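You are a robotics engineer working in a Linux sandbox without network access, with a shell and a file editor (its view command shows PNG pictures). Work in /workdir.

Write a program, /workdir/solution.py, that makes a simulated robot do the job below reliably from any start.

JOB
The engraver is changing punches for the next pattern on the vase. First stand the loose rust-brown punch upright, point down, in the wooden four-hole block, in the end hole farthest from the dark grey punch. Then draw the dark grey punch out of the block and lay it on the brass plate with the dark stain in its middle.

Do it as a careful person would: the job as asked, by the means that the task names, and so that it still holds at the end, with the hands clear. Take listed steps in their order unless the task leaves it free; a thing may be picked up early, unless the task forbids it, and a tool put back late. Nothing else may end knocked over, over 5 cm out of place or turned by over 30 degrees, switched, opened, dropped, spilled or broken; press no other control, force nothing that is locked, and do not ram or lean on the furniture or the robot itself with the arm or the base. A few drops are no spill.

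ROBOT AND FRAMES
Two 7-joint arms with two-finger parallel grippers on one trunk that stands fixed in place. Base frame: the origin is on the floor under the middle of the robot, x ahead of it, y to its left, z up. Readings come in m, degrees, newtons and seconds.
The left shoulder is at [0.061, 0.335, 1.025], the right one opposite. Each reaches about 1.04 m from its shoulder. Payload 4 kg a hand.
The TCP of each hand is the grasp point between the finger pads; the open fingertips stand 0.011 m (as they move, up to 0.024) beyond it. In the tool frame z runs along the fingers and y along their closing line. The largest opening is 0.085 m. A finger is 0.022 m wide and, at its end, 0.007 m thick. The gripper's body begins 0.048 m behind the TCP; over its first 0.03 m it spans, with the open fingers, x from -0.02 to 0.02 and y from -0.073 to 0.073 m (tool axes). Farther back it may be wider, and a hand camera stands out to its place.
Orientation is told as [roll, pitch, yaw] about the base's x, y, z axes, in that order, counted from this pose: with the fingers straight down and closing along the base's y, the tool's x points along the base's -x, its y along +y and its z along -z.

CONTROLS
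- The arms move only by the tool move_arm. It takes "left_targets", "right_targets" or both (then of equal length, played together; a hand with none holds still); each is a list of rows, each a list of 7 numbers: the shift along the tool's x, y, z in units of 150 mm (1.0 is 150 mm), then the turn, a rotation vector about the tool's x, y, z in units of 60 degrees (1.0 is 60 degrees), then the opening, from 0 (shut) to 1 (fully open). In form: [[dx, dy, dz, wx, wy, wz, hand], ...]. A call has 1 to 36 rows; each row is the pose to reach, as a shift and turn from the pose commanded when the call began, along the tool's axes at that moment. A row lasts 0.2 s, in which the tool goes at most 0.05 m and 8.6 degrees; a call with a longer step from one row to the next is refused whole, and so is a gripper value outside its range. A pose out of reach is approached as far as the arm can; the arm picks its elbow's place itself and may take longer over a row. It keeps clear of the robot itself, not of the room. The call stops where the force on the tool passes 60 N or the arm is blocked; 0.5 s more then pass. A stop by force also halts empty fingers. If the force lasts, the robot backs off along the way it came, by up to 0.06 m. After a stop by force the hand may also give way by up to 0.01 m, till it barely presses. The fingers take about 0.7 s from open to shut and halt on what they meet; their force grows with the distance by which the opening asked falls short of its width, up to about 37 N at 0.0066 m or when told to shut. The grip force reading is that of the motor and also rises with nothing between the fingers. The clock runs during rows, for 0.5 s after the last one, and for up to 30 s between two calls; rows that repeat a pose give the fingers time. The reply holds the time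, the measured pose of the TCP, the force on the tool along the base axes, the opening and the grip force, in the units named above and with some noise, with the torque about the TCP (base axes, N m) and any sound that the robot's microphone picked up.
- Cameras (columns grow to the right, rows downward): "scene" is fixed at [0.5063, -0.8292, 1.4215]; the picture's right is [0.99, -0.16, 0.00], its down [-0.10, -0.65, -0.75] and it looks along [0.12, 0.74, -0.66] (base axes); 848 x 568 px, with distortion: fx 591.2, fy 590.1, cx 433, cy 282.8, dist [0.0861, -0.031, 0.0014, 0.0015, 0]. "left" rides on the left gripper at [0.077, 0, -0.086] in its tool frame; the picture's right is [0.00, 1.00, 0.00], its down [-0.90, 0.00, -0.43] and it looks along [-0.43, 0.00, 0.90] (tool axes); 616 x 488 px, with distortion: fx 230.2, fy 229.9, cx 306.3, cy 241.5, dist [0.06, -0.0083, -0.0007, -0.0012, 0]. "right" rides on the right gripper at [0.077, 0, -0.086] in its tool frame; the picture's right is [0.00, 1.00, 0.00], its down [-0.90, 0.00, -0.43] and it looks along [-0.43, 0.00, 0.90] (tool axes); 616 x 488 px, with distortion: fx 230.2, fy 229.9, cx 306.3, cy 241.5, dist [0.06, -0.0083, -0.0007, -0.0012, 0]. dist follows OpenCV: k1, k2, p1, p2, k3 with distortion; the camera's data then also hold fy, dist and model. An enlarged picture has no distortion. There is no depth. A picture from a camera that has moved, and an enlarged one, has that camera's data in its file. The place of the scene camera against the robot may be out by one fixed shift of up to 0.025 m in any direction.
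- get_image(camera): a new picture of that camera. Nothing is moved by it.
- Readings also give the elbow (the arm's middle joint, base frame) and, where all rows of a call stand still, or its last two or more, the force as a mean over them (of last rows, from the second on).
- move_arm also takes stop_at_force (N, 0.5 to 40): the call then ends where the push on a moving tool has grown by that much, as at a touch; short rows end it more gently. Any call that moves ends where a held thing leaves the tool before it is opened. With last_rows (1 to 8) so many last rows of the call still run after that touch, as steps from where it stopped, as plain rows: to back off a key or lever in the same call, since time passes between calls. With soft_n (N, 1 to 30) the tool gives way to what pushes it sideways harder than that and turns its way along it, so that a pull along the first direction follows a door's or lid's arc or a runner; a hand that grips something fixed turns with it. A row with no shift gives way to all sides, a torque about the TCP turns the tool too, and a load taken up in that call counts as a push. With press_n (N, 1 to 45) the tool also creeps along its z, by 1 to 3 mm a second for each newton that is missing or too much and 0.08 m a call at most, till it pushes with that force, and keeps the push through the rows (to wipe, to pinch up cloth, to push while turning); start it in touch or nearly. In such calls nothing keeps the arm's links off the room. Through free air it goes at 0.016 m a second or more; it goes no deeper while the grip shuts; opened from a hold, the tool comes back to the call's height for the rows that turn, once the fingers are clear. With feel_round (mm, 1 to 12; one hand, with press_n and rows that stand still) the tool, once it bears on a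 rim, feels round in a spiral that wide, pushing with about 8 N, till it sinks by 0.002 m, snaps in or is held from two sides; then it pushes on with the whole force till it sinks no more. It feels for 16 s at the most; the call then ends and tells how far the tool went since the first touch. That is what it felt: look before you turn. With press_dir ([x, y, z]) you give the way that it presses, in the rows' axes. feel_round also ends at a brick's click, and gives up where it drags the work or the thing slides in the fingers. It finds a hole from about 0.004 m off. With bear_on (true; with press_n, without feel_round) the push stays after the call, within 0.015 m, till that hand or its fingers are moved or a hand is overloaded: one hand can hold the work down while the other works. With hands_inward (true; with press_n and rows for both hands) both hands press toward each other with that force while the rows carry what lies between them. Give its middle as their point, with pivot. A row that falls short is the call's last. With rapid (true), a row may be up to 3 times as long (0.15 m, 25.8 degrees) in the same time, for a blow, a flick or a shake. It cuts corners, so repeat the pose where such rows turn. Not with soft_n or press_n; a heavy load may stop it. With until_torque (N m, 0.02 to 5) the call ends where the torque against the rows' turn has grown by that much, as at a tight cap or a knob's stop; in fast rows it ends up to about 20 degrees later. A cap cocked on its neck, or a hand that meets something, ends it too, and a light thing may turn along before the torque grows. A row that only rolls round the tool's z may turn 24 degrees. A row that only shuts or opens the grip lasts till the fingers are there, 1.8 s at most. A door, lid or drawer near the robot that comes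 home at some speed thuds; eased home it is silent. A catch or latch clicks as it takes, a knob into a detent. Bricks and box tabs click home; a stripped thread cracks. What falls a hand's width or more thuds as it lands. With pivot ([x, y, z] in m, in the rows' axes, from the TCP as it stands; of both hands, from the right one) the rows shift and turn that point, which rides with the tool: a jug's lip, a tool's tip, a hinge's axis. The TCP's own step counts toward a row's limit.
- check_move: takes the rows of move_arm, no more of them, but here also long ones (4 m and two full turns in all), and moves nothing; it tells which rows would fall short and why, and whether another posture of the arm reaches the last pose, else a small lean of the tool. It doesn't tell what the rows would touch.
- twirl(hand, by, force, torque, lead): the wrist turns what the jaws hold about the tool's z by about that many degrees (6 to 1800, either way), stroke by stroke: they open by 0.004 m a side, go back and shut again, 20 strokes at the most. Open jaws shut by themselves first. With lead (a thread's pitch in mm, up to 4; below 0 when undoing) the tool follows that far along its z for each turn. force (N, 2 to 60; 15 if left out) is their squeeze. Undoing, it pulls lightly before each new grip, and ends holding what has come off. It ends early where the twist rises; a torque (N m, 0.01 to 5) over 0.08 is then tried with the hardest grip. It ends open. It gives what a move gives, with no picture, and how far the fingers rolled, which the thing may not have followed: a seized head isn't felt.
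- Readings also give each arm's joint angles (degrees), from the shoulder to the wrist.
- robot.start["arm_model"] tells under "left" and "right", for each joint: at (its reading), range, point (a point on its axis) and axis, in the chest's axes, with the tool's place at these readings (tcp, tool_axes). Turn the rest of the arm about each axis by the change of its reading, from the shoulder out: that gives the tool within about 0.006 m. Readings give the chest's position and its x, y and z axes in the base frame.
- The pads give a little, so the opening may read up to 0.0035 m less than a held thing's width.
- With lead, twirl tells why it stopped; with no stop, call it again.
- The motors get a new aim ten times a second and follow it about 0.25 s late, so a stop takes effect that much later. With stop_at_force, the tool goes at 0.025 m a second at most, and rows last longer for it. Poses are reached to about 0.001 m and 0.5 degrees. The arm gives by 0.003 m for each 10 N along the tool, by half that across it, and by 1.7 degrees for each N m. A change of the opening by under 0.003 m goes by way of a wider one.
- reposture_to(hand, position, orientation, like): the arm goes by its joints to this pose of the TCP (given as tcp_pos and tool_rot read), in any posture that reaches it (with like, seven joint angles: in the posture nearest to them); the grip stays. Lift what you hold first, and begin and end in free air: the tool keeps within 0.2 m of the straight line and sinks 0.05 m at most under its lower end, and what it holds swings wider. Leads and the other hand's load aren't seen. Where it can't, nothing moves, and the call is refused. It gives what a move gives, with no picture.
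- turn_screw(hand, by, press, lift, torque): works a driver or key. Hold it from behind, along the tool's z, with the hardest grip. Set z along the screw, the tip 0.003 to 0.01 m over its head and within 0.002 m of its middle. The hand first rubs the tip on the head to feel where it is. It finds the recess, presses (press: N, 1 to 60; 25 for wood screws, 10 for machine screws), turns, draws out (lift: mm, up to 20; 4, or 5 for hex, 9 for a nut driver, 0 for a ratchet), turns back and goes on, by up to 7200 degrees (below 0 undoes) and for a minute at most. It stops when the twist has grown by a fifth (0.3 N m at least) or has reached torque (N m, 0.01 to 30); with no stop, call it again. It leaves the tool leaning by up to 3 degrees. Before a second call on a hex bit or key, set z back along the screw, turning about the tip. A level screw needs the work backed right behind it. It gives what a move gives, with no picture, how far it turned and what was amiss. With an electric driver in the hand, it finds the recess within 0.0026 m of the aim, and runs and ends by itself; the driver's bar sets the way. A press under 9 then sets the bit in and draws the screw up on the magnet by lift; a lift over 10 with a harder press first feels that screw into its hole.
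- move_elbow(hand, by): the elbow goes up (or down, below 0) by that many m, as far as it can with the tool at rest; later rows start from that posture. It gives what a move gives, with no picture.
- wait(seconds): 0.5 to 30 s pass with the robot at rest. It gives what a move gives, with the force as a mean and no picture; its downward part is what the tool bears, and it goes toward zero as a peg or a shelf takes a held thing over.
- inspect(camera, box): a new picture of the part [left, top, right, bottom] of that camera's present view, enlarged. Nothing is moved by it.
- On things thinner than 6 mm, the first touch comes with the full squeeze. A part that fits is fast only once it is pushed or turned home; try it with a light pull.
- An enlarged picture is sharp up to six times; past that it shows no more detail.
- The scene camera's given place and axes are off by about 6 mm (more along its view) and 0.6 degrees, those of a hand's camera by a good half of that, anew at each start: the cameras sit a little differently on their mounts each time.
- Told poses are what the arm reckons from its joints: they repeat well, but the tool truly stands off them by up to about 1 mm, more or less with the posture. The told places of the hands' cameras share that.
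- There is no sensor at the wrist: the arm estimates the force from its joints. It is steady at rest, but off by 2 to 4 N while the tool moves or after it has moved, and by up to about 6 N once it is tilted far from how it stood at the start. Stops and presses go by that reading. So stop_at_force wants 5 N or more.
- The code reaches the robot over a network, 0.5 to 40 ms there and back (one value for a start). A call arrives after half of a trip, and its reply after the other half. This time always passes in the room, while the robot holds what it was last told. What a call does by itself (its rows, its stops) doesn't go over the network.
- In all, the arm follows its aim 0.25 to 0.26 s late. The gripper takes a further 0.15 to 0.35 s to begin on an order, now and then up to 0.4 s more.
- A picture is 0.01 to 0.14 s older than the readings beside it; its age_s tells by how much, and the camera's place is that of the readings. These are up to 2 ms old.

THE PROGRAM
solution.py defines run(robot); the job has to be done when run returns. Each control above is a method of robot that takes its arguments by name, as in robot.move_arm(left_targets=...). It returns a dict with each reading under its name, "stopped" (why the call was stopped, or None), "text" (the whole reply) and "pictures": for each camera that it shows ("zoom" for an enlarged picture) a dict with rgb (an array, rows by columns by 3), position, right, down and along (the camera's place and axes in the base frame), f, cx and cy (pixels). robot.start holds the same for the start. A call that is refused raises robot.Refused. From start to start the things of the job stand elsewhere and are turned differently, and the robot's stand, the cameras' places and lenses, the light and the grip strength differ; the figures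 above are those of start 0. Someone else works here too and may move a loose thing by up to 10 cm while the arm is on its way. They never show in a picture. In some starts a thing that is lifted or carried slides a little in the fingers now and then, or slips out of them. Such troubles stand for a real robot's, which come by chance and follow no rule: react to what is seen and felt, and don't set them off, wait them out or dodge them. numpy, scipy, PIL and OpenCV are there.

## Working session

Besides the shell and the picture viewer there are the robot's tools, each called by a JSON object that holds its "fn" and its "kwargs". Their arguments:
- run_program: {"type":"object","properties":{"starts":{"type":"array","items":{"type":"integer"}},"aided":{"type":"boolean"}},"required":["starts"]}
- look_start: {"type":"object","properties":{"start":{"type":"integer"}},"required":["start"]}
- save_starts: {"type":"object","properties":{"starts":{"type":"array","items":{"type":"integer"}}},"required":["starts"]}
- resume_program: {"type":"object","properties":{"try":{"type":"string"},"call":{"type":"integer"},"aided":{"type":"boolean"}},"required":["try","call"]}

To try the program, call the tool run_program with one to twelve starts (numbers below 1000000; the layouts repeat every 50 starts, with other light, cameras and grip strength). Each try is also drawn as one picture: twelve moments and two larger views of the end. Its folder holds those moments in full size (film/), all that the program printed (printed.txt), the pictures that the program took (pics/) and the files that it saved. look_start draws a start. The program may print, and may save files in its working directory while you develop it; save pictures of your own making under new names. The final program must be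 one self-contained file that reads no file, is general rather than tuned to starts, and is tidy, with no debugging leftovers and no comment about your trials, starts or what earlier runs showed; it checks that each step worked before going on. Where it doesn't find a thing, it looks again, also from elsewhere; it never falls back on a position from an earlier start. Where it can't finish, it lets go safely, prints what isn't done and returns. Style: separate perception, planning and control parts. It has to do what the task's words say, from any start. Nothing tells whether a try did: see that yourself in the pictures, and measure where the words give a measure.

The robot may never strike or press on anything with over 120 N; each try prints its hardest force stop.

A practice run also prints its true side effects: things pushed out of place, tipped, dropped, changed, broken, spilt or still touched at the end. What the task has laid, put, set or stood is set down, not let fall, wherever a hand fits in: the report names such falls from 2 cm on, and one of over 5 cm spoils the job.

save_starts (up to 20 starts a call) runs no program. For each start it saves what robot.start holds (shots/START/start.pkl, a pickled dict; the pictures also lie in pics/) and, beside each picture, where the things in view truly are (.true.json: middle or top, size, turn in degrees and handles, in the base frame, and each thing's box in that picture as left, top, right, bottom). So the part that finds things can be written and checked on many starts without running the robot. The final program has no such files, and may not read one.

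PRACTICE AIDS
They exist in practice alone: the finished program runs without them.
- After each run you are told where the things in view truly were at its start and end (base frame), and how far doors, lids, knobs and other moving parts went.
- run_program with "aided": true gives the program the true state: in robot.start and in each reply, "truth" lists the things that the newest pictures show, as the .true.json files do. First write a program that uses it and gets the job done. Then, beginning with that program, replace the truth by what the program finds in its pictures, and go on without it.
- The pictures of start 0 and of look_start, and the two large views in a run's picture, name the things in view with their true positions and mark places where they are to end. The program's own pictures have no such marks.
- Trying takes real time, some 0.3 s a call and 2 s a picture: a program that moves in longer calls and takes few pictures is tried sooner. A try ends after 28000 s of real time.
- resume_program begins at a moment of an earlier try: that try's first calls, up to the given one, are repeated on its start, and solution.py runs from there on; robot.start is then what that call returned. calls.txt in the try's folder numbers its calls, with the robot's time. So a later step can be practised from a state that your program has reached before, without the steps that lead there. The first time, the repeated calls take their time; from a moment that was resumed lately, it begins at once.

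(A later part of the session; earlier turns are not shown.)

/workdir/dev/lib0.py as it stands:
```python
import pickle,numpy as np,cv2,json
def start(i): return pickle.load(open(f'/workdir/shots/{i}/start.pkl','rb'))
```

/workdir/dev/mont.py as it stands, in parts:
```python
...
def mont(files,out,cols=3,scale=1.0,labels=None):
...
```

View /workdir/dev/m0.png

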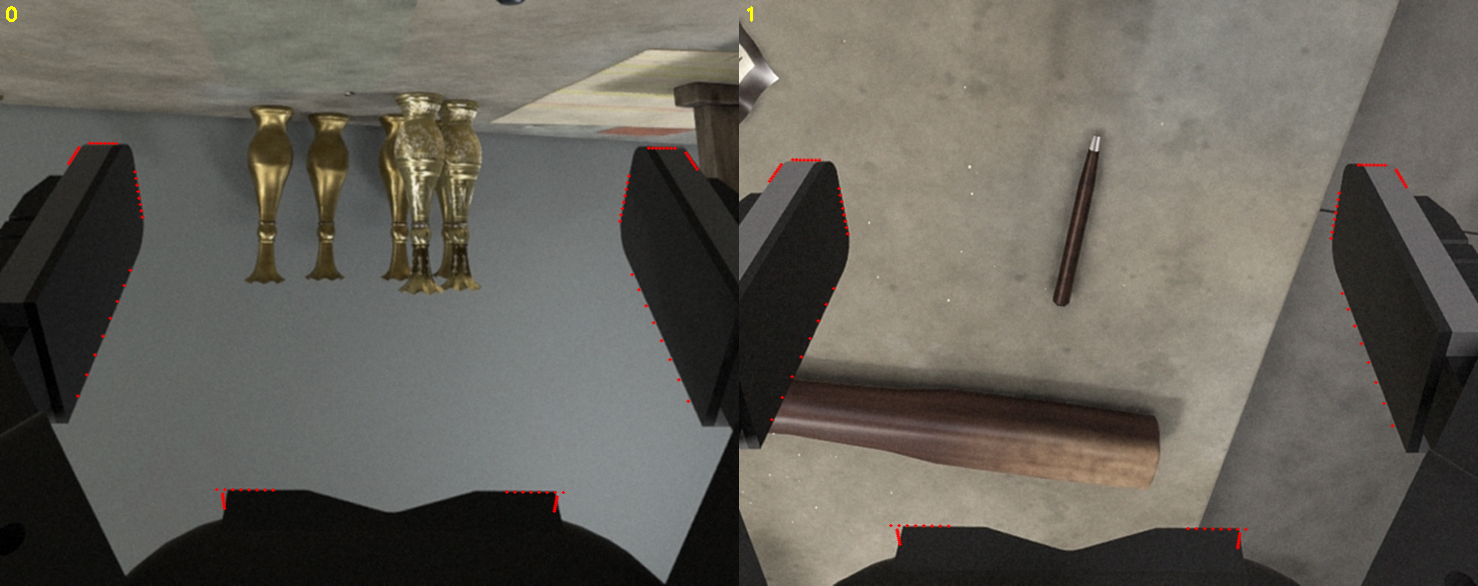

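```bash
cd /workdir && ls . src dev runs && cat dev/build.sh && cat src/0_head.py src/a_geometry.py src/b_views.py
```

```text
.:
dev
pics
runs
shots
solution.py
src
start0

dev:
aided1.py
build.sh
col.py
core0.py
fing.py
lib.py
lib0.py
m0.png
m1.png
m2.png
mont.py
mounts.pkl
prof.py
sol.py
t1.py
t2.py
t3.py
t4.py
tab.py

runs:
002_start0
003_start1
003_start2
003_start3
003_start4
003_start5
003_start9
004_start50
004_start51
004_start54

src:
0_head.py
a_geometry.py
b_views.py
c_block.py
#!/bin/bash
cd /workdir/src; python3 - <<'P'
import glob
open('/workdir/dev/sol.py','w').write('\n\n'.join(open(f).read().strip('\n')+'\n' for f in sorted(glob.glob('*.py'))))
P
"""Change the engraver's punches: stand the brown one in the block, lay the grey one on the plate.

A punch is held near the fingertips with the hand slanted along it, so that one grip serves both a
lying and an upright punch, and the hand's own camera sees the point.

Parts: geometry, perception (pictures -> things), planning (things -> poses), control (poses ->
motion), and the job, which strings them together and checks each step.
Lengths are in metres and angles in degrees, in the base frame unless said otherwise.
"""
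from dataclasses import dataclass, replace
from functools import cached_property
from itertools import product
from typing import NamedTuple

import cv2
import numpy as np
from scipy.optimize import least_squares, minimize
from scipy.spatial.transform import Rotation

# The things of the job
BLOCK_SIZE = np.array([0.170, 0.080, 0.052])
HOLE_OFFSETS = (-0.06, -0.02, 0.02, 0.06)       # along the block, from its middle
HOLE_WIDTH, HOLE_DEPTH = 0.014, 0.040
PUNCH_LENGTH, PUNCH_RADIUS = 0.115, 0.0045
BARE_POINT, TAPER = 0.009, 0.033                # from the point: bright steel, then the dark taper
BARE_RADIUS = {"brown": 0.0027, "grey": 0.0020}  # where the bright steel ends
PLATE_RADIUS, PLATE_HEIGHT, PLATE_FLOOR = 0.099, 0.020, 0.003

# The robot (tool frame, but for the shoulders)
SHOULDERS = {"left": np.array([0.061, 0.335, 1.025]), "right": np.array([0.061, -0.335, 1.025])}
FINGERS_DOWN = np.diag([-1.0, 1.0, -1.0])       # the tool's axes at roll = pitch = yaw = 0
HAND_CAMERA = np.array([0.077, 0.0, -0.086])
WRIST = np.array([0.0, 0.0, -0.31])
PAD_CORNER = np.array([-0.011, 0.0, 0.0243])    # of the nearly shut fingers, away from the camera
FULL_OPENING = 0.085

UP = np.array([0.0, 0.0, 1.0])


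class Trouble(Exception):
    """A step did not work out; the message says what was seen or felt."""
# ======================================================================================
# Geometry
# ======================================================================================

def unit(v):
    v = np.asarray(v, float)
    return v / np.maximum(np.linalg.norm(v, axis=-1, keepdims=True), 1e-12)


def heading(degrees):
    """The level unit vector at this angle from the base's x axis."""
    a = np.radians(degrees)
    return np.array([np.cos(a), np.sin(a), 0.0])


def bearing(v):
    """The angle of a vector from the base's x axis, seen from above."""
    return float(np.degrees(np.arctan2(v[1], v[0])))


def angle_between(a, b):
    return float(np.degrees(np.arccos(np.clip(unit(a) @ unit(b), -1.0, 1.0))))


def level_distance(a, b):
    return float(np.linalg.norm((a - b)[:2]))


def wrap(degrees, near=0.0):
    """The same angle, within half a turn of `near`."""
    return (degrees - near + 180.0) % 360.0 - 180.0 + near


def turn(axis, degrees):
    """The matrix of a turn about an axis."""
    return Rotation.from_rotvec(unit(axis) * degrees, degrees=True).as_matrix()


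@dataclass(frozen=True)
class Pose:
    """A place of the TCP with roll, pitch and yaw. The yaw counts whole turns of the wrist too."""
    position: np.ndarray
    angles: np.ndarray

    @cached_property
    def axes(self):
        return Rotation.from_euler("xyz", self.angles, degrees=True).as_matrix() @ FINGERS_DOWN

    def to_base(self, points):
        return self.position + points @ self.axes.T

    def to_tool(self, points):
        return (points - self.position) @ self.axes

    def shifted(self, by):
        return Pose(self.position + by, self.angles)

    def toward(self, other, share):
        return Pose(self.position + share * (other.position - self.position),
                    self.angles + share * (other.angles - self.angles))


@dataclass(frozen=True)
class Punch:
    colour: str
    point: np.ndarray
    axis: np.ndarray        # from the head to the point

    def at(self, distance):
        """The place on its axis so far from the point."""
        return self.point - np.multiply.outer(distance, self.axis)

    @property
    def middle(self):
        return self.at(PUNCH_LENGTH / 2)

    @property
    def lean(self):
        """Its angle from upright, point down."""
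        return angle_between(self.axis, -UP)

    def reversed(self):
        return Punch(self.colour, self.at(PUNCH_LENGTH), -self.axis)

    def to_base(self, pose):
        return Punch(self.colour, pose.to_base(self.point), pose.axes @ self.axis)

    def to_tool(self, pose):
        return Punch(self.colour, pose.to_tool(self.point), self.axis @ pose.axes)


@dataclass(frozen=True)
class Block:
    top: np.ndarray         # the middle of its top face
    yaw: float              # of the row of holes

    @property
    def axes(self):
        return np.column_stack([heading(self.yaw), heading(self.yaw + 90), UP])

    @property
    def bench(self):
        """The height of what it stands on."""
        return self.top[2] - BLOCK_SIZE[2]

    def to_base(self, points):
        return self.top + np.asarray(points) @ self.axes.T

    def hole(self, index):
        """The middle of a hole's mouth."""
        return self.to_base([HOLE_OFFSETS[index], 0.0, 0.0])

    def corners(self):
        return self.to_base(np.array(list(product((-0.5, 0.5), (-0.5, 0.5), (0.0, -1.0)))) * BLOCK_SIZE)

    def outside_by(self, points):
        """How far points are from the solid block."""
        local = (points - self.top) @ self.axes + UP * BLOCK_SIZE[2] / 2
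        return np.linalg.norm(np.maximum(np.abs(local) - BLOCK_SIZE / 2, 0.0), axis=-1)
# ======================================================================================
# Perception: pictures, and fitting models of edges to them
# ======================================================================================

class Edges(NamedTuple):
    """Samples of a model's edges. The picture's `channel` rises across each toward `outward`."""
    channel: str
    points: np.ndarray
    tangents: np.ndarray
    outward: np.ndarray
    weights: np.ndarray


def straight_edges(channel, lines, count):
    """Edges from lines given as (one end, other end, outward, weight), `count` samples on each."""
    a, b, outward, weights = (np.repeat(np.array(part, float), count, axis=0) for part in zip(*lines))
    share = np.tile((np.arange(count) + 0.5) / count, len(lines))[:, None]
    return Edges(channel, a + share * (b - a), unit(b - a), outward, weights)


class View:
    """A picture with its camera's model.

    `mount` corrects the told camera: a shift and a rotation vector in its own axes.
    `clear_slope` is how far down the picture (as down / along) the hand's fingers begin.
    """
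    FULL_CONTRAST = {"light": 0.35, "not wood": 0.10, "not brass": 0.10}

    def __init__(self, picture, mount=np.zeros(6), clear_slope=np.inf):
        self.picture, self.mount, self.clear_slope = picture, mount, clear_slope
        self.rgb = np.asarray(picture["rgb"])
        told = Rotation.from_matrix(np.column_stack([picture[k] for k in ("right", "down", "along")]))
        self.origin = np.asarray(picture["position"], float) + told.apply(mount[:3])
        self.axes = (told * Rotation.from_rotvec(mount[3:])).as_matrix()
        self.focal = np.array([picture["f"], picture.get("fy", picture["f"])], float)
        self.centre = np.array([picture["cx"], picture["cy"]], float)
        self.dist = np.asarray(picture.get("dist", np.zeros(5)), float)

    def project(self, points):
        local = (points - self.origin) @ self.axes
        x, y = np.moveaxis(local[..., :2] / np.maximum(local[..., 2:], 1e-3), -1, 0)
        k1, k2, p1, p2, k3 = self.dist
        r2 = np.minimum(x * x + y * y, 3.0)
        gain = 1 + r2 * (k1 + r2 * (k2 + r2 * k3))
        return np.stack([x * gain + 2 * p1 * x * y + p2 * (r2 + 2 * x * x),
                         y * gain + 2 * p2 * x * y + p1 * (r2 + 2 * y * y)], -1) * self.focal + self.centre

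    def rays(self, pixels):
        flat = (np.asarray(pixels, float).reshape(-1, 1, 2) - self.centre) / self.focal
        flat = cv2.undistortPoints(flat, np.eye(3), self.dist).reshape(-1, 2)
        return unit(np.column_stack([flat, np.ones(len(flat))]) @ self.axes.T)

    def pixels_per_metre(self, points):
        return self.focal[0] / np.maximum((points - self.origin) @ self.axes[:, 2], 1e-3)

    def shows(self, points):
        """Which points lie in the picture and clear of the fingers."""
        local = (points - self.origin) @ self.axes
        pixels = self.project(points)
        inside = np.all((pixels > 2) & (pixels < np.array(self.rgb.shape[1::-1]) - 3), axis=-1)
        return inside & (local[..., 2] > 0.02) & (local[..., 1] < self.clear_slope * np.abs(local[..., 2]) + 1e-9)

    @cached_property
    def channels(self):
        """Log brightness, and hues measured from the grey of the room, so that colour casts drop out."""
        rgb = self.rgb.astype(np.float32)
        light = np.log(cv2.GaussianBlur(rgb.mean(axis=2), (0, 0), 0.6) + 25)
        r, g, b = cv2.split(np.log(cv2.GaussianBlur(rgb, (0, 0), 1.0) + 6))
        red, yellow = r - g, g - b
        greyish = (light > np.median(light)) & (red + yellow < 0.33)
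        if greyish.any():
            red, yellow = red - np.median(red[greyish]), yellow - np.median(yellow[greyish])
        return {"light": light, "red": red, "yellow": yellow,
                "not wood": -np.clip(np.minimum(red, 1.3 * yellow), 0.0, 0.16),
                "not brass": -np.clip(yellow - 1.2 * np.maximum(red - 0.06, 0.0), 0.0, 0.2)}

    def sample(self, channel, pixels):
        flat = np.clip(pixels, -1e4, 1e4).astype(np.float32).reshape(-1, pixels.shape[-2], 2)
        values = cv2.remap(self.channels[channel], flat, None, cv2.INTER_LINEAR, borderMode=cv2.BORDER_REPLICATE)
        return values.reshape(pixels.shape[:-1])

    def edge_frames(self, edges):
        """Where the samples of edges lie in the picture, their outward normals, and what each counts."""
        pixels = self.project(edges.points)
        along = unit(self.project(edges.points + 1e-4 * edges.tangents) - pixels)
        normals = np.stack([along[..., 1], -along[..., 0]], -1)
        outward = self.project(edges.points + 1e-4 * edges.outward) - pixels
        normals *= np.sign((normals * outward).sum(-1, keepdims=True))
        return pixels, normals, edges.weights * self.shows(edges.points)

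    def contrast(self, edges, gap):
        """How clearly each sample of the edges is there (-1 to 1), and what it counts."""
        pixels, normals, weights = self.edge_frames(edges)
        step = normals * np.maximum(gap * self.pixels_per_metre(edges.points), 1.5)[..., None]
        rise = self.sample(edges.channel, pixels + step) - self.sample(edges.channel, pixels - step)
        return np.clip(rise / self.FULL_CONTRAST[edges.channel], -1.0, 1.0), weights

    def find_edges(self, edges, reach):
        """The steepest rise within `reach` of each sample: its pixel, its normal, and its weight."""
        pixels, normals, weights = self.edge_frames(edges)
        span = np.clip(reach * self.pixels_per_metre(edges.points), 2.0, 40.0)[:, None]
        offsets = np.arange(-np.ceil(span.max()) - 2, np.ceil(span.max()) + 2.1, 0.5)
        lines = pixels[:, None] + offsets[:, None] * normals[:, None]
        along = normals[:, None, ::-1] * [1, -1]
        profile = sum(self.sample(edges.channel, lines + k * along) for k in (-1.2, 0.0, 1.2)) / 3
        rise, offsets = profile[:, 4:] - profile[:, :-4], offsets[2:-2]
        best = np.argmax((rise * np.maximum(1 - 0.6 * (offsets / span) ** 2, 0.0))[:, 1:-1], axis=1) + 1
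        before, peak, after = (rise[np.arange(len(rise)), best + k] for k in (-1, 0, 1))
        between = np.clip(0.5 * (after - before) / np.maximum(2 * peak - before - after, 1e-6), -1.0, 1.0)
        found = pixels + (offsets[best] + 0.5 * between)[:, None] * normals
        return found, normals, weights * np.clip(2 * peak / self.FULL_CONTRAST[edges.channel], 0.0, 1.0)


def support(view, model_edges, gap):
    """How well a view bears out a model, from -1 to 1. Leading axes of the edges are alternatives."""
    total = weight = 0.0
    for edges in model_edges:
        contrast, weights = view.contrast(edges, gap)
        total, weight = total + (contrast * weights).sum(-1), weight + weights.sum(-1)
    whole = sum(np.sum(edges.weights, axis=-1) for edges in model_edges)
    return total / np.maximum(weight, 0.4 * whole + 1e-9)


def fit_edges(views, model, spread, reaches, start=None):
    """The parameters with which `model(parameters, view)` lies best on the edges in the views.

    Parameters are expected within about `spread` of zero. Edges are sought within each of the
    `reaches` in turn, and those that disagree with the rest lose their say.
    """
    spread = np.asarray(spread, float)
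    scaled = np.zeros(len(spread)) if start is None else start / spread
    for reach in reaches:
        sought = [[view.find_edges(edges, reach) for edges in model(scaled * spread, view)] for view in views]

        def misfit(guess):
            parts = [guess]
            for view, finds in zip(views, sought):
                for edges, (found, normals, weights) in zip(model(guess * spread, view), finds):
                    off = ((view.project(edges.points) - found) * normals).sum(-1)
                    slack = np.maximum(0.25 * reach * view.pixels_per_metre(edges.points), 0.6)
                    parts.append(np.sign(off) * np.sqrt(2 * weights * np.log1p((off / slack) ** 2)))
            return np.concatenate(parts)

        scaled = least_squares(misfit, scaled, diff_step=None, max_nfev=12, xtol=1e-4, ftol=1e-4).x
    return scaled * spread
```

```bash
cd /workdir && cat src/c_block.py && cat dev/lib.py && cat dev/t4.py && cat dev/t3.py
```

```text
# ======================================================================================
# Perception: the hand cameras' mounts, the block and the plate
# ======================================================================================

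def open_hand_outline():
    """The outline of the fully open pads and of the palm, dark against the bench (tool frame)."""
    lines = []
    for side in (-1.0, 1.0):
        inner, outer, tip = side * PAD_INNER, side * PAD_OUTER, PAD_TIP
        lines += [((0.011, inner + side * 0.002, tip), (0.011, outer - side * 0.001, tip), (0, 0, 1), 1.5),
                  ((0.008, inner, tip), (-0.008, inner, tip), (0, -side, 0), 1.0),
                  ((-0.0105, inner, tip - 0.005), (-0.0105, inner, tip - 0.034), (0, -side, 0), 1.0),
                  ((0.011, outer, tip - 0.001), (0.011, outer, tip - 0.006), (0, side, 0), 0.5)]
    return straight_edges("light", lines, 8)


PAD_INNER, PAD_OUTER, PAD_TIP = 0.0425, 0.050, 0.011


def calibrate_mount(picture, pose):
    """How a hand camera truly sits, from where its open fingers appear. None if they don't stand out."""
    view = View(picture)
    outline = open_hand_outline()
    outline = Edges(outline.channel, pose.to_base(outline.points), outline.tangents @ pose.axes.T,
                    outline.outward @ pose.axes.T, outline.weights)

    def model(mount, _view=None):
        local = (outline.points - view.origin) @ view.axes - mount[..., None, :3]
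        local = local @ Rotation.from_rotvec(mount[..., 3:]).as_matrix()
        return [outline._replace(points=view.origin + local @ view.axes.T)]

    steps = np.arange(-0.016, 0.0161, 0.001)
    trials = np.array([(*shift, 0, 0, 0) for shift in product(steps[2:-2], steps[2:-2], steps[::2])])
    start = trials[np.argmax(support(view, model(trials), 0.001))]
    mount = fit_edges([view], model, [0.008] * 3 + [0.005] * 3, (0.002, 0.001, 0.0006), start)
    return mount if support(view, model(mount), 0.0008) > 0.6 else None


def block_edges(block, view):
    """The block's outline against the bench, and the rims of its holes."""
    eye = (view.origin - block.top) @ block.axes
    half = BLOCK_SIZE[:2] / 2 - 0.0004
    outline, rims = [], []
    for across, sign in product((0, 1), (-1.0, 1.0)):
        out, along = np.eye(3)[across] * sign, np.eye(3)[1 - across]
        top = out * half[across]
        foot, run = top - UP * BLOCK_SIZE[2], along * (half[1 - across] - 0.004)
        faces_eye = eye[across] * sign > half[across]
        outline += [(top - run, top + run, out + UP, 0.0 if faces_eye else 1.0),
                    (foot - run, foot + run, out - UP, 0.3 if faces_eye else 0.0)]
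        for offset in HOLE_OFFSETS:
            rim, run = np.array([offset, 0.0, 0.0]) + out * HOLE_WIDTH / 2, along * HOLE_WIDTH * 0.4
            rims.append((rim - run, rim + run, out, 1.0))
    return [Edges(edges.channel, block.to_base(edges.points), edges.tangents @ block.axes.T,
                  edges.outward @ block.axes.T, edges.weights)
            for edges in (straight_edges("not wood", outline, 12), straight_edges("light", rims, 4))]


def refine_block(views, guess, reaches=(0.008, 0.004, 0.002, 0.001)):
    """The block near `guess`, or None if the views don't show one there."""
    def moved(by):
        return Block(guess.top + by[:3], guess.yaw + by[3])

    block = moved(fit_edges(views, lambda by, view: block_edges(moved(by), view), [0.01, 0.01, 0.01, 5.0], reaches))
    for view in views:
        outline, rims = block_edges(block, view)
        if support(view, [outline], 0.003) < 0.5 or support(view, [rims], 0.002) < 0.3:
            return None
    return block


def block_from_outline(view, hull):
    """The place of a block whose outline best covers this convex one, and how well (0 to 1)."""
    area = cv2.contourArea(hull)
    moments = cv2.moments(hull)
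    ray = view.rays([moments["m10"] / moments["m00"], moments["m01"] / moments["m00"]])[0]

    def outline(place):
        return cv2.convexHull(view.project(Block(place[:3], place[3]).corners()).astype(np.float32))

    def overlap(place):
        trial = outline(place)
        shared = cv2.intersectConvexConvex(trial, hull)[0]
        return shared / (area + cv2.contourArea(trial) - shared)

    def sized(yaw):
        distance = 0.6
        for _ in range(3):
            place = np.array([*(view.origin + ray * distance + UP * BLOCK_SIZE[2] / 2), yaw])
            distance *= np.sqrt(cv2.contourArea(outline(place)) / area)
        return place

    start = max((sized(yaw) for yaw in range(-90, 90, 10)), key=overlap)
    simplex = start + np.vstack([np.zeros(4), np.diag([0.006, 0.006, 0.006, 4.0])])
    best = minimize(lambda place: -overlap(place), start, method="Nelder-Mead",
                    options={"initial_simplex": simplex, "maxfev": 250})
    return Block(best.x[:3], best.x[3]), -best.fun


def spot_blocks(view):
    """Rough places of wood-coloured things of the block's shape within reach, the likeliest first."""
    wood = (view.channels["not wood"] < -0.085).astype(np.uint8)
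    wood = cv2.morphologyEx(wood, cv2.MORPH_OPEN, np.ones((3, 3), np.uint8))
    wood = cv2.morphologyEx(wood, cv2.MORPH_CLOSE, np.ones((5, 5), np.uint8))
    found = []
    for contour in cv2.findContours(wood, cv2.RETR_EXTERNAL, cv2.CHAIN_APPROX_SIMPLE)[0]:
        if cv2.contourArea(contour) > 500:
            block, overlap = block_from_outline(view, cv2.convexHull(contour).astype(np.float32))
            if overlap > 0.7 and within_reach(block.top):
                found.append((overlap, block))
    return [block for _, block in sorted(found, key=lambda pair: -pair[0])]


def find_block(view):
    """The four-hole block in a close view, or None."""
    return next(filter(None, (refine_block([view], guess) for guess in spot_blocks(view))), None)


def within_reach(points):
    """Whether points lie ahead of the robot and at arm's length of a shoulder."""
    nearest = np.min([np.linalg.norm(points - shoulder, axis=-1) for shoulder in SHOULDERS.values()], axis=0)
    return (nearest < 1.04) & (points[..., 0] > 0.3)


def level_map(view, channel, height, pitch):
    """A channel as seen from straight above on a level plane: its points, values, and which are in view."""
    x, y = np.meshgrid(np.arange(0.3, 1.1, pitch), np.arange(-0.95, 0.95, pitch), indexing="ij")
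    points = np.dstack([x, y, np.full_like(x, height)])
    seen = view.shows(points) & within_reach(points)
    return points, view.sample(channel, view.project(points)), seen


def plate_edges(centre):
    """The rim of a plate whose foot has its middle at `centre`."""
    outward = np.array([heading(a) for a in range(0, 360, 5)])
    points = centre + UP * PLATE_HEIGHT + outward * PLATE_RADIUS
    return [Edges("not brass", points, np.cross(UP, outward), outward, np.ones(len(points)))]


def refine_plate(view, guess, enough=0.45):
    """The middle of the foot of the plate near `guess`, or None if the view doesn't show one there."""
    by = fit_edges([view], lambda by, _: plate_edges(guess + [*by, 0.0]), [0.02, 0.02], (0.02, 0.01, 0.005))
    centre = guess + [*by, 0.0]
    return centre if support(view, plate_edges(centre), 0.008) > enough else None


def stain_depth(view, centre):
    """How much darker the middle of a plate is than the rest of its floor (log brightness)."""
    def brightness(radii):
        points = centre + UP * PLATE_FLOOR + np.array([heading(a) * r for a in range(0, 360, 15) for r in radii])
        return np.median(view.sample("light", view.project(points)))
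    return brightness((0.045, 0.052)) - brightness((0.008, 0.013, 0.018))


def find_plate(view, bench):
    """The middle of the foot of the brass plate with the plainest stain, or None."""
    pitch = 0.005
    points, hue, seen = level_map(view, "not brass", bench + PLATE_HEIGHT, pitch)
    radius = pitch * np.hypot(*np.mgrid[-26:27, -26:27])
    disc, ring = radius < PLATE_RADIUS, (radius > PLATE_RADIUS + 0.005) & (radius < PLATE_RADIUS + 0.03)
    score = cv2.filter2D((seen & (hue < -0.1)).astype(np.float32), -1, disc / disc.sum() - ring / ring.sum())
    peaks = (score > 0.4) & (score == cv2.dilate(score, np.ones((25, 25), np.uint8)))
    plates = [refine_plate(view, guess - UP * PLATE_HEIGHT) for guess in points[peaks][:6]]
    plates = [centre for centre in plates if centre is not None and stain_depth(view, centre) > 0.03]
    return max(plates, key=lambda centre: stain_depth(view, centre), default=None)
import sys;sys.path.insert(0,'/workdir/dev')
from lib0 import *
from mont import mont
from sol import *
import glob,time
np.set_printoptions(precision=2,suppress=True,linewidth=200)
def draw(view,edgesets,im=None,k=1,col=(0,0,255)):
    if im is None: im=cv2.resize(view.rgb[:,:,::-1],None,fx=k,fy=k,interpolation=cv2.INTER_CUBIC) if k!=1 else view.rgb[:,:,::-1].copy()
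    for e in edgesets:
        px,n,w=view.edge_frames(e)
        for p,ww in zip(px,w):
            if ww>0: cv2.circle(im,tuple(int(round(((x+.5)*k-.5)*16)) for x in p),16,col,-1,cv2.LINE_AA,4)
    return im
def tpose(last,h): return Pose(np.array(last[h+'_tcp_pos']),np.array(last[h+'_tool_rot']))
from t3 import *
import sol
data=pickle.load(open('dev/mounts.pkl','rb'))
def outline(g):
    inner0,outer0,tip,xl,px,py,pz,nx=g
    lines=[]
    for side in (-1.0, 1.0):
        inner, outer = side * inner0, side * outer0
        lines += [((0.011, inner + side * 0.002, tip), (0.011, outer - side * 0.001, tip), (0, 0, 1), 1.5),
                  ((0.006, inner, tip), (-0.005, inner, tip), (0, -side, 0), 1.0),
                  ((xl, inner, tip - 0.007), (xl, inner, tip - 0.034), (0, -side, 0), 1.0),
                  ((0.011, outer, tip - 0.001), (0.011, outer, tip - 0.006), (0, side, 0), 0.5),
                  ((px,side*0.0105,pz),(px,side*0.0165,pz),(1,0,1),1.0),
                  ((px-0.0005,side*py,pz),(px-0.003,side*py,pz),(0,side,0),0.5)]
    return straight_edges('light',lines,8)
g=np.array([.0425,.05,.0095,-.0105,.0165,.0178,-.05,0.])
V=[View(p,m) for m,ps in data for p in ps]
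for it in range(2):
    d=fit_edges(V,lambda x,v:[outline(g+x)],[.003]*6+[.0005,.003],(0.005,0.005,0.004,0.004))
    g=g+d; print(g*1000)
# free the mounts again (tied to the block-based ones) to sharpen the shape
for it in range(4):
    sol.open_hand_outline=lambda:outline(g)
    V=[];D=[]
    for m,ps in data:
        ms=[calibrate_mount(p,Id()) for p in ps]; ms=[x for x in ms if x is not None]
        mm=np.mean(ms,0); D.append(mm-m)
        V+=[View(p,mm) for p in ps]
    D=np.array(D); bias=D.mean(0)
    V=[View(v.picture,v.mount-bias) for v in V]
    g=g+fit_edges(V,lambda x,v:[outline(g+x)],[.003]*6+[.0005,.003],(0.002,0.002,0.001)); print('g',g*1000,'bias',bias*1000,'sd',D.std(0)*1000)
mont([draw(v,[outline(g)],k=1.2) for v in (V[1],V[5])],'dev/m0.png',2)
from lib import *
def truemount(pics,top,m0,free=True):
    m=np.r_[m0,0,0,0,0]
    for reach in (0.006,0.003,0.002,0.001,0.001):
        F=[]
        for p in pics:
            v=View(p,m[:6],0.08); E=block_edges(Block(top+m[6:9],-90.),v); F.append([(e.points-top-m[6:9],)+v.find_edges(e,reach) for e in E])
        def res(x):
            out=[x/np.array([.01]*3+[.01]*3+[.002,.002,.005,0.0005])]
            for p,f in zip(pics,F):
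                v=View(p,x[:6])
                for k,(P,found,n,w) in enumerate(f):
                    P=P+top+x[6:9]
                    off=((v.project(P)-found)*n).sum(-1); sl=np.maximum(.25*reach*v.pixels_per_metre(P),.6)
                    out.append(np.sign(off)*np.sqrt(2*w*np.log1p((off/sl)**2)))
            return np.concatenate(out)
        r=least_squares(res,m,x_scale=1e-3); m=r.x
    return m
def nominal(p):
    a=np.radians(25.48); q=dict(p); q.update(position=HAND_CAMERA,right=np.array([0,1.,0]),down=np.array([-np.cos(a),0,-np.sin(a)]),along=np.array([-np.sin(a),0,np.cos(a)])); return q
class Id:
    axes=np.eye(3)
    def to_base(s,p): return p
if __name__=='__main__':
  out=[]
  for r in (50,51,54):
    L=pickle.load(open(f'runs/004_start{r}/log.pkl','rb'))
    top=np.array(L[0]['truth']['punch block hole']['top'])+[0,.06,.04]
    for h in ('left','right'):
        S=[l for l in L if l['cam']==h]
        ms=[calibrate_mount(nominal(l['pic']),Id()) for l in S]; ms=np.array([m for m in ms if m is not None])
        mt=truemount([l['pic'] for l in S if l['tag']=='v'],top,np.median(ms,0))
        print(r,h,'true',mt*1000,'fingers',np.median(ms,0)*1000,len(ms),'sd',ms.std(0)*1000)
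        print('   ',[tuple(np.round((b.top-top-mt[6:9])*1000,1).tolist()) for b in (refine_block([View(l['pic'],mt[:6],0.08)],Block(top,-90.)) for l in S if l['tag']=='v') if b])
        out.append((mt[:6],[nominal(l['pic']) for l in S if l['tag']=='f']))
  pickle.dump(out,open('dev/mounts.pkl','wb'))
  ims=[]
  for m,ps in out[:2]:
      v=View(ps[1],m); ims.append(draw(v,[open_hand_outline()],k=1.5))
  mont(ims,'dev/m0.png',2)
```

```bash
cd /workdir && cat dev/aided1.py && cat dev/t1.py
```

```text
import numpy as np, pickle, time, json
from scipy.spatial.transform import Rotation as Rot
R0=np.diag([-1.,1,-1])
UP=np.array([0,0,1.])
def unit(v): v=np.asarray(v,float); return v/np.linalg.norm(v)
def att(e): return Rot.from_euler('xyz',e,degrees=True).as_matrix()@R0
class Bot:
    def __init__(s,robot):
        s.r=robot; s.last=robot.start; s.grip={'left':1.,'right':1.}; s.truth={}; s.yaw={'left':0,'right':0}; s.log=[]
        s.note(robot.start)
    def note(s,rep):
        if 'left_tcp_pos' in rep: s.last=rep
        for t in rep.get('truth') or []:
            o=s.truth.get(t['name'])
            if o and 'centre' in t and t['name'] in ('engraving punch','dot punch','punch block','tarnished brass plate','wooden beater') and np.linalg.norm(np.subtract(o['centre'],t['centre']))>0.0015: print('   MOVED',s.last['t'],t['name'],t['centre'],t.get('yaw'),t.get('tilt'))
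            s.truth[t['name']]=t
        return rep
    def pic(s,cam,tag,box=None):
        rep=s.note(s.r.get_image(camera=cam) if box is None else s.r.inspect(camera=cam,box=box))
        s.log.append(dict(tag=tag,cam=cam,pic=list(rep['pictures'].values())[0],truth=dict(s.truth),last={k:v for k,v in s.last.items() if k not in('pictures','truth')}))
        pickle.dump(s.log,open('log.pkl','wb'))
    def pose(s,h):
        e=np.array(s.last[h+'_tool_rot'],float); e[2]+=360*round((s.yaw[h]-e[2])/360)
        return np.array(s.last[h+'_tcp_pos']), e
    def rows(s,h,p,e,step,turn):
        p0,e0=s.pose(h); Ra=att(e0)
        d=np.asarray(p)-p0; de=np.asarray(e)-e0
        n=int(max(1,np.ceil(np.linalg.norm(d)/step),np.ceil(np.linalg.norm(de)/turn)))
        out=[];prev=np.zeros(3)
        for k in range(1,n+1):
            w=Rot.from_matrix(Ra.T@att(e0+de*k/n)).as_rotvec()
            out.append([float(x) for x in [*(Ra.T@d*k/n/0.15),*(np.degrees(w)/60),s.grip[h]]])
        return out
    def go(s,h,p,e=None,grip=None,step=0.035,turn=7,hold=0,**kw):
        p0,e0=s.pose(h)
        if e is None: e=e0
        e=np.array(e,float)
        if np.linalg.norm(e-e0)>140:
            s.go(h,(p0+p)/2,(e0+e)/2,grip)
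        if grip is not None: s.grip[h]=grip
        rows=s.rows(h,p,e,step,turn); rows+= [rows[-1]]*hold
        rep=s.note(s.r.move_arm(**{h+'_targets':rows},**kw)); s.yaw[h]=e[2]
        p1,e1=s.pose(h)
        print(h,'t',rep['t'],'err',np.round((p1-p)*1000,1),np.round(e1-e,1),'stop',(rep['stopped'] or '')[:70],'F',rep[h+'_ft_force'],'w',rep[h+'_grip_width'],'q',rep[h+'_joint angles'],[l for l in rep['text'].split('\n') if not l.startswith(('left_','right_','t:','chest','left joints','right joints','stopped in'))])
        return rep
def run(robot):
    b=Bot(robot); T=lambda n:np.array(b.truth[n].get('centre',b.truth[n].get('top')))
    E='engraving punch';D='dot punch';P='tarnished brass plate';H='punch block hole'
    c=T(H)+[0,0.06,0]
    b.go('right',[T(P)[0]-0.03,T(P)[1]-0.03,1.0],[0,-15,0]); b.pic('right','survey')
    b.go('left',[c[0]-0.03,c[1]+0.12,1.0],[0,-15,0]); b.pic('left','survey'); b.pic('left','block',[100,40,330,222])
    b.go('right',[0.5,-0.45,1.0],[0,0,0])
    c=T(E); yaw=b.truth[E]['yaw']
    t=np.array([np.cos(np.radians(yaw)),np.sin(np.radians(yaw)),0])
    e=np.array([0,35,yaw+180]); R=att(e)
    corner=np.array([-0.011,0,0.024])
    g=c-t*0.025; g[2]=0.72
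    p=g-R@corner
    print(robot.check_move(left_targets=b.rows('left',p,e,1,200))['text'])
    b.go('left',p+UP*0.10-t*0.05,e,grip=1)
    b.pic('left','pre'); b.pic('left','prez',[176,90,436,296])
    c=T(E); yaw=b.truth[E]['yaw']
    t=np.array([np.cos(np.radians(yaw)),np.sin(np.radians(yaw)),0]);g=c-t*0.025; g[2]=0.72; p=g-R@corner
    b.go('left',p+UP*0.02,e,grip=0.35)
    b.pic('left','low')
    b.go('left',p-UP*0.01,e,step=0.004,stop_at_force=6)
    p1,_=b.pose('left')
    b.go('left',p1+UP*0.0015,e)
    b.go('left',p1+UP*0.0015,e,grip=0,hold=3)
    b.go('left',p1+UP*0.12,e,step=0.02)
    b.pic('left','held',[186,140,426,380])
    tip=R.T@(c+t*0.0575-(p1+UP*0.0015))
    e2=np.array([0,-55,-10]); R2=att(e2)
    top=T(H); top[2]=0.772
    b.go('left',top+UP*0.10-R2@tip,e2)
    b.pic('left','high')
    top=T(H); top[2]=0.772
    b.go('left',top+UP*0.02-R2@tip,e2)
    b.pic('left','hover'); b.pic('left','hoverz',[186,90,426,380])
    b.go('left',top-UP*0.045-R2@tip,e2,step=0.004,stop_at_force=6)
    b.pic('left','in')
    p1,_=b.pose('left')
    b.go('left',p1,e2,grip=0.4,hold=2)
    b.go('left',p1-R2[:,2]*0.1,e2)
    b.pic('left','after')
    b.go('left',[0.5,0.35,1.0],[0,0,20])
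    e2=np.array([0,-55,10]); R2=att(e2)
    g=T(D)+UP*0.03
    p=g-R2@(corner+np.array([0.007*0.574,0,-0.007*0.819]))
    b.go('right',p-R2[:,2]*0.07+UP*0.06,e2,grip=1)
    b.pic('right','dpre')
    b.go('right',p-R2[:,2]*0.05,e2,grip=1)
    b.pic('right','dnear');b.pic('right','dnearz',[176,130,436,336])
    b.go('right',p,e2,grip=0.4)
    b.go('right',p,e2,grip=0,hold=3)
    b.go('right',p+UP*0.10,e2,step=0.01)
    b.pic('right','dheld',[186,140,426,380])
    e3=np.array([0,35,-135]); R3=att(e3); t=np.array([1,1,0])/2**.5
    g=T(P)-t*0.03; g[2]=0.722
    p=g-R3@corner
    b.go('right',p+UP*0.2,e3)
    b.pic('right','dover')
    g=T(P)-t*0.03; g[2]=0.722
    p=g-R3@corner
    b.go('right',p+UP*0.03,e3)
    b.pic('right','dlow')
    b.go('right',p-UP*0.01,e3,step=0.004,stop_at_force=6)
    p1,_=b.pose('right'); print('touch',p1-p)
    b.go('right',p1+UP*0.001,e3,grip=0.3,hold=2)
    b.go('right',p1+UP*0.15-t*0.08,e3,grip=0.3)
    b.pic('right','dend')
from lib import *
for i in range(20):
    s=start(i);T={}
    for c in ['scene','left','right']:
        for t in json.load(open(f'shots/{i}/pics/000_{c}.true.json'))['things']: T[t['name']]=t
    top=np.array(T['punch block hole']['top'])+[0,.06,.04]; P=np.array(T['tarnished brass plate']['centre'])-[0,0,.01]
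    t0=time.time(); v=View(s['pictures']['scene']); B=spot_blocks(v); t1=time.time()
    p=find_plate(v,0.72)
    m=[calibrate_mount(s['pictures'][h],tpose(s,h)) for h in('left','right')]
    print(i,[(np.round((b.top-top)*1000),round(b.yaw)) for b in B],None if p is None else (np.round((p-P)*1000),round(float(stain_depth(v,p)),2)),[None if x is None else np.round(x*1000,1) for x in m],round(t1-t0,1),round(time.time()-t1,1))
```

```bash
cd /workdir && cat dev/mont.py dev/lib0.py && python3 - <<'P'
import sys;sys.path.insert(0,'dev')
from lib import *
L=pickle.load(open('runs/003_start2/log.pkl','rb'))
print([(l['tag'],l['cam']) for l in L])
ims=[]
for l in L:
    if l['tag'] in('survey','pre','prez','low','held','high','hover','hoverz','after','dpre','dnear'):
        im=l['pic']['rgb'][:,:,::-1].copy(); cv2.putText(im,l['tag'],(10,30),0,1,(0,0,255),2); ims.append(im)
mont(ims,'dev/m0.png',3)
P
python3 dev/t4.py
```

```text
import cv2,sys,numpy as np
def mont(files,out,cols=3,scale=1.0,labels=None):
    ims=[cv2.imread(f) if isinstance(f,str) else f for f in files]
    ims=[cv2.resize(i,None,fx=scale,fy=scale,interpolation=cv2.INTER_AREA if scale<1 else cv2.INTER_CUBIC) for i in ims]
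    h=max(i.shape[0] for i in ims);w=max(i.shape[1] for i in ims)
    rows=(len(ims)+cols-1)//cols
    M=np.zeros((rows*h,cols*w,3),np.uint8)
    for k,i in enumerate(ims):
        r,c=divmod(k,cols);M[r*h:r*h+i.shape[0],c*w:c*w+i.shape[1]]=i
        cv2.putText(M,str(labels[k] if labels else k),(c*w+5,r*h+20),0,0.6,(0,255,255),2)
    cv2.imwrite(out,M)
import pickle,numpy as np,cv2,json
def start(i): return pickle.load(open(f'/workdir/shots/{i}/start.pkl','rb'))
[('survey', 'right'), ('survey', 'left'), ('block', 'left'), ('pre', 'left'), ('prez', 'left'), ('low', 'left'), ('held', 'left'), ('high', 'left'), ('hover', 'left'), ('hoverz', 'left'), ('in', 'left'), ('after', 'left'), ('dpre', 'right'), ('dnear', 'right'), ('dnearz', 'right'), ('dheld', 'right'), ('dover', 'right'), ('dlow', 'right'), ('dend', 'right')]
[ 41.84  49.52   8.55  -8.64  12.74  15.42 -49.62   0.  ]
[ 41.83  49.52   8.55  -8.63  11.94  15.58 -49.13   0.  ]
g [ 41.62  49.66   8.25  -8.26  11.75  15.61 -49.17   0.  ] bias [ 0.04  0.23  0.13  3.07 -0.79  3.89] sd [0.83 1.23 0.96 6.71 3.73 2.57]
g [ 41.62  49.6    8.21  -8.21  11.7   15.62 -49.13   0.  ] bias [ 0.09  0.33  0.04  3.08 -0.97  4.58] sd [0.89 1.26 0.98 6.27 3.76 2.54]
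g [ 41.62  49.6    8.2   -8.23  11.68  15.62 -49.13   0.  ] bias [ 0.09  0.26  0.05  2.26 -0.96  4.57] sd [0.89 1.26 0.98 6.29 3.76 2.53]
g [ 41.62  49.6    8.21  -8.23  11.67  15.63 -49.12   0.  ] bias [ 0.09  0.27  0.06  2.34 -0.98  4.57] sd [0.89 1.26 0.98 6.27 3.76 2.54]
```

```bash
cd /workdir && python3 - <<'P'
import sys;sys.path.insert(0,'dev')
from lib import *
L=pickle.load(open('runs/003_start2/log.pkl','rb'))
ims=[];lab=[]
for l in L:
    if l['tag'] in('survey','pre','prez','low','held','high','hover','hoverz','after','dpre','dnear'):
        ims.append(l['pic']['rgb'][:,:,::-1].copy()); lab.append(l['tag'])
mont(ims,'dev/m0.png',3,labels=lab)
P
```

```text
(no output)
```

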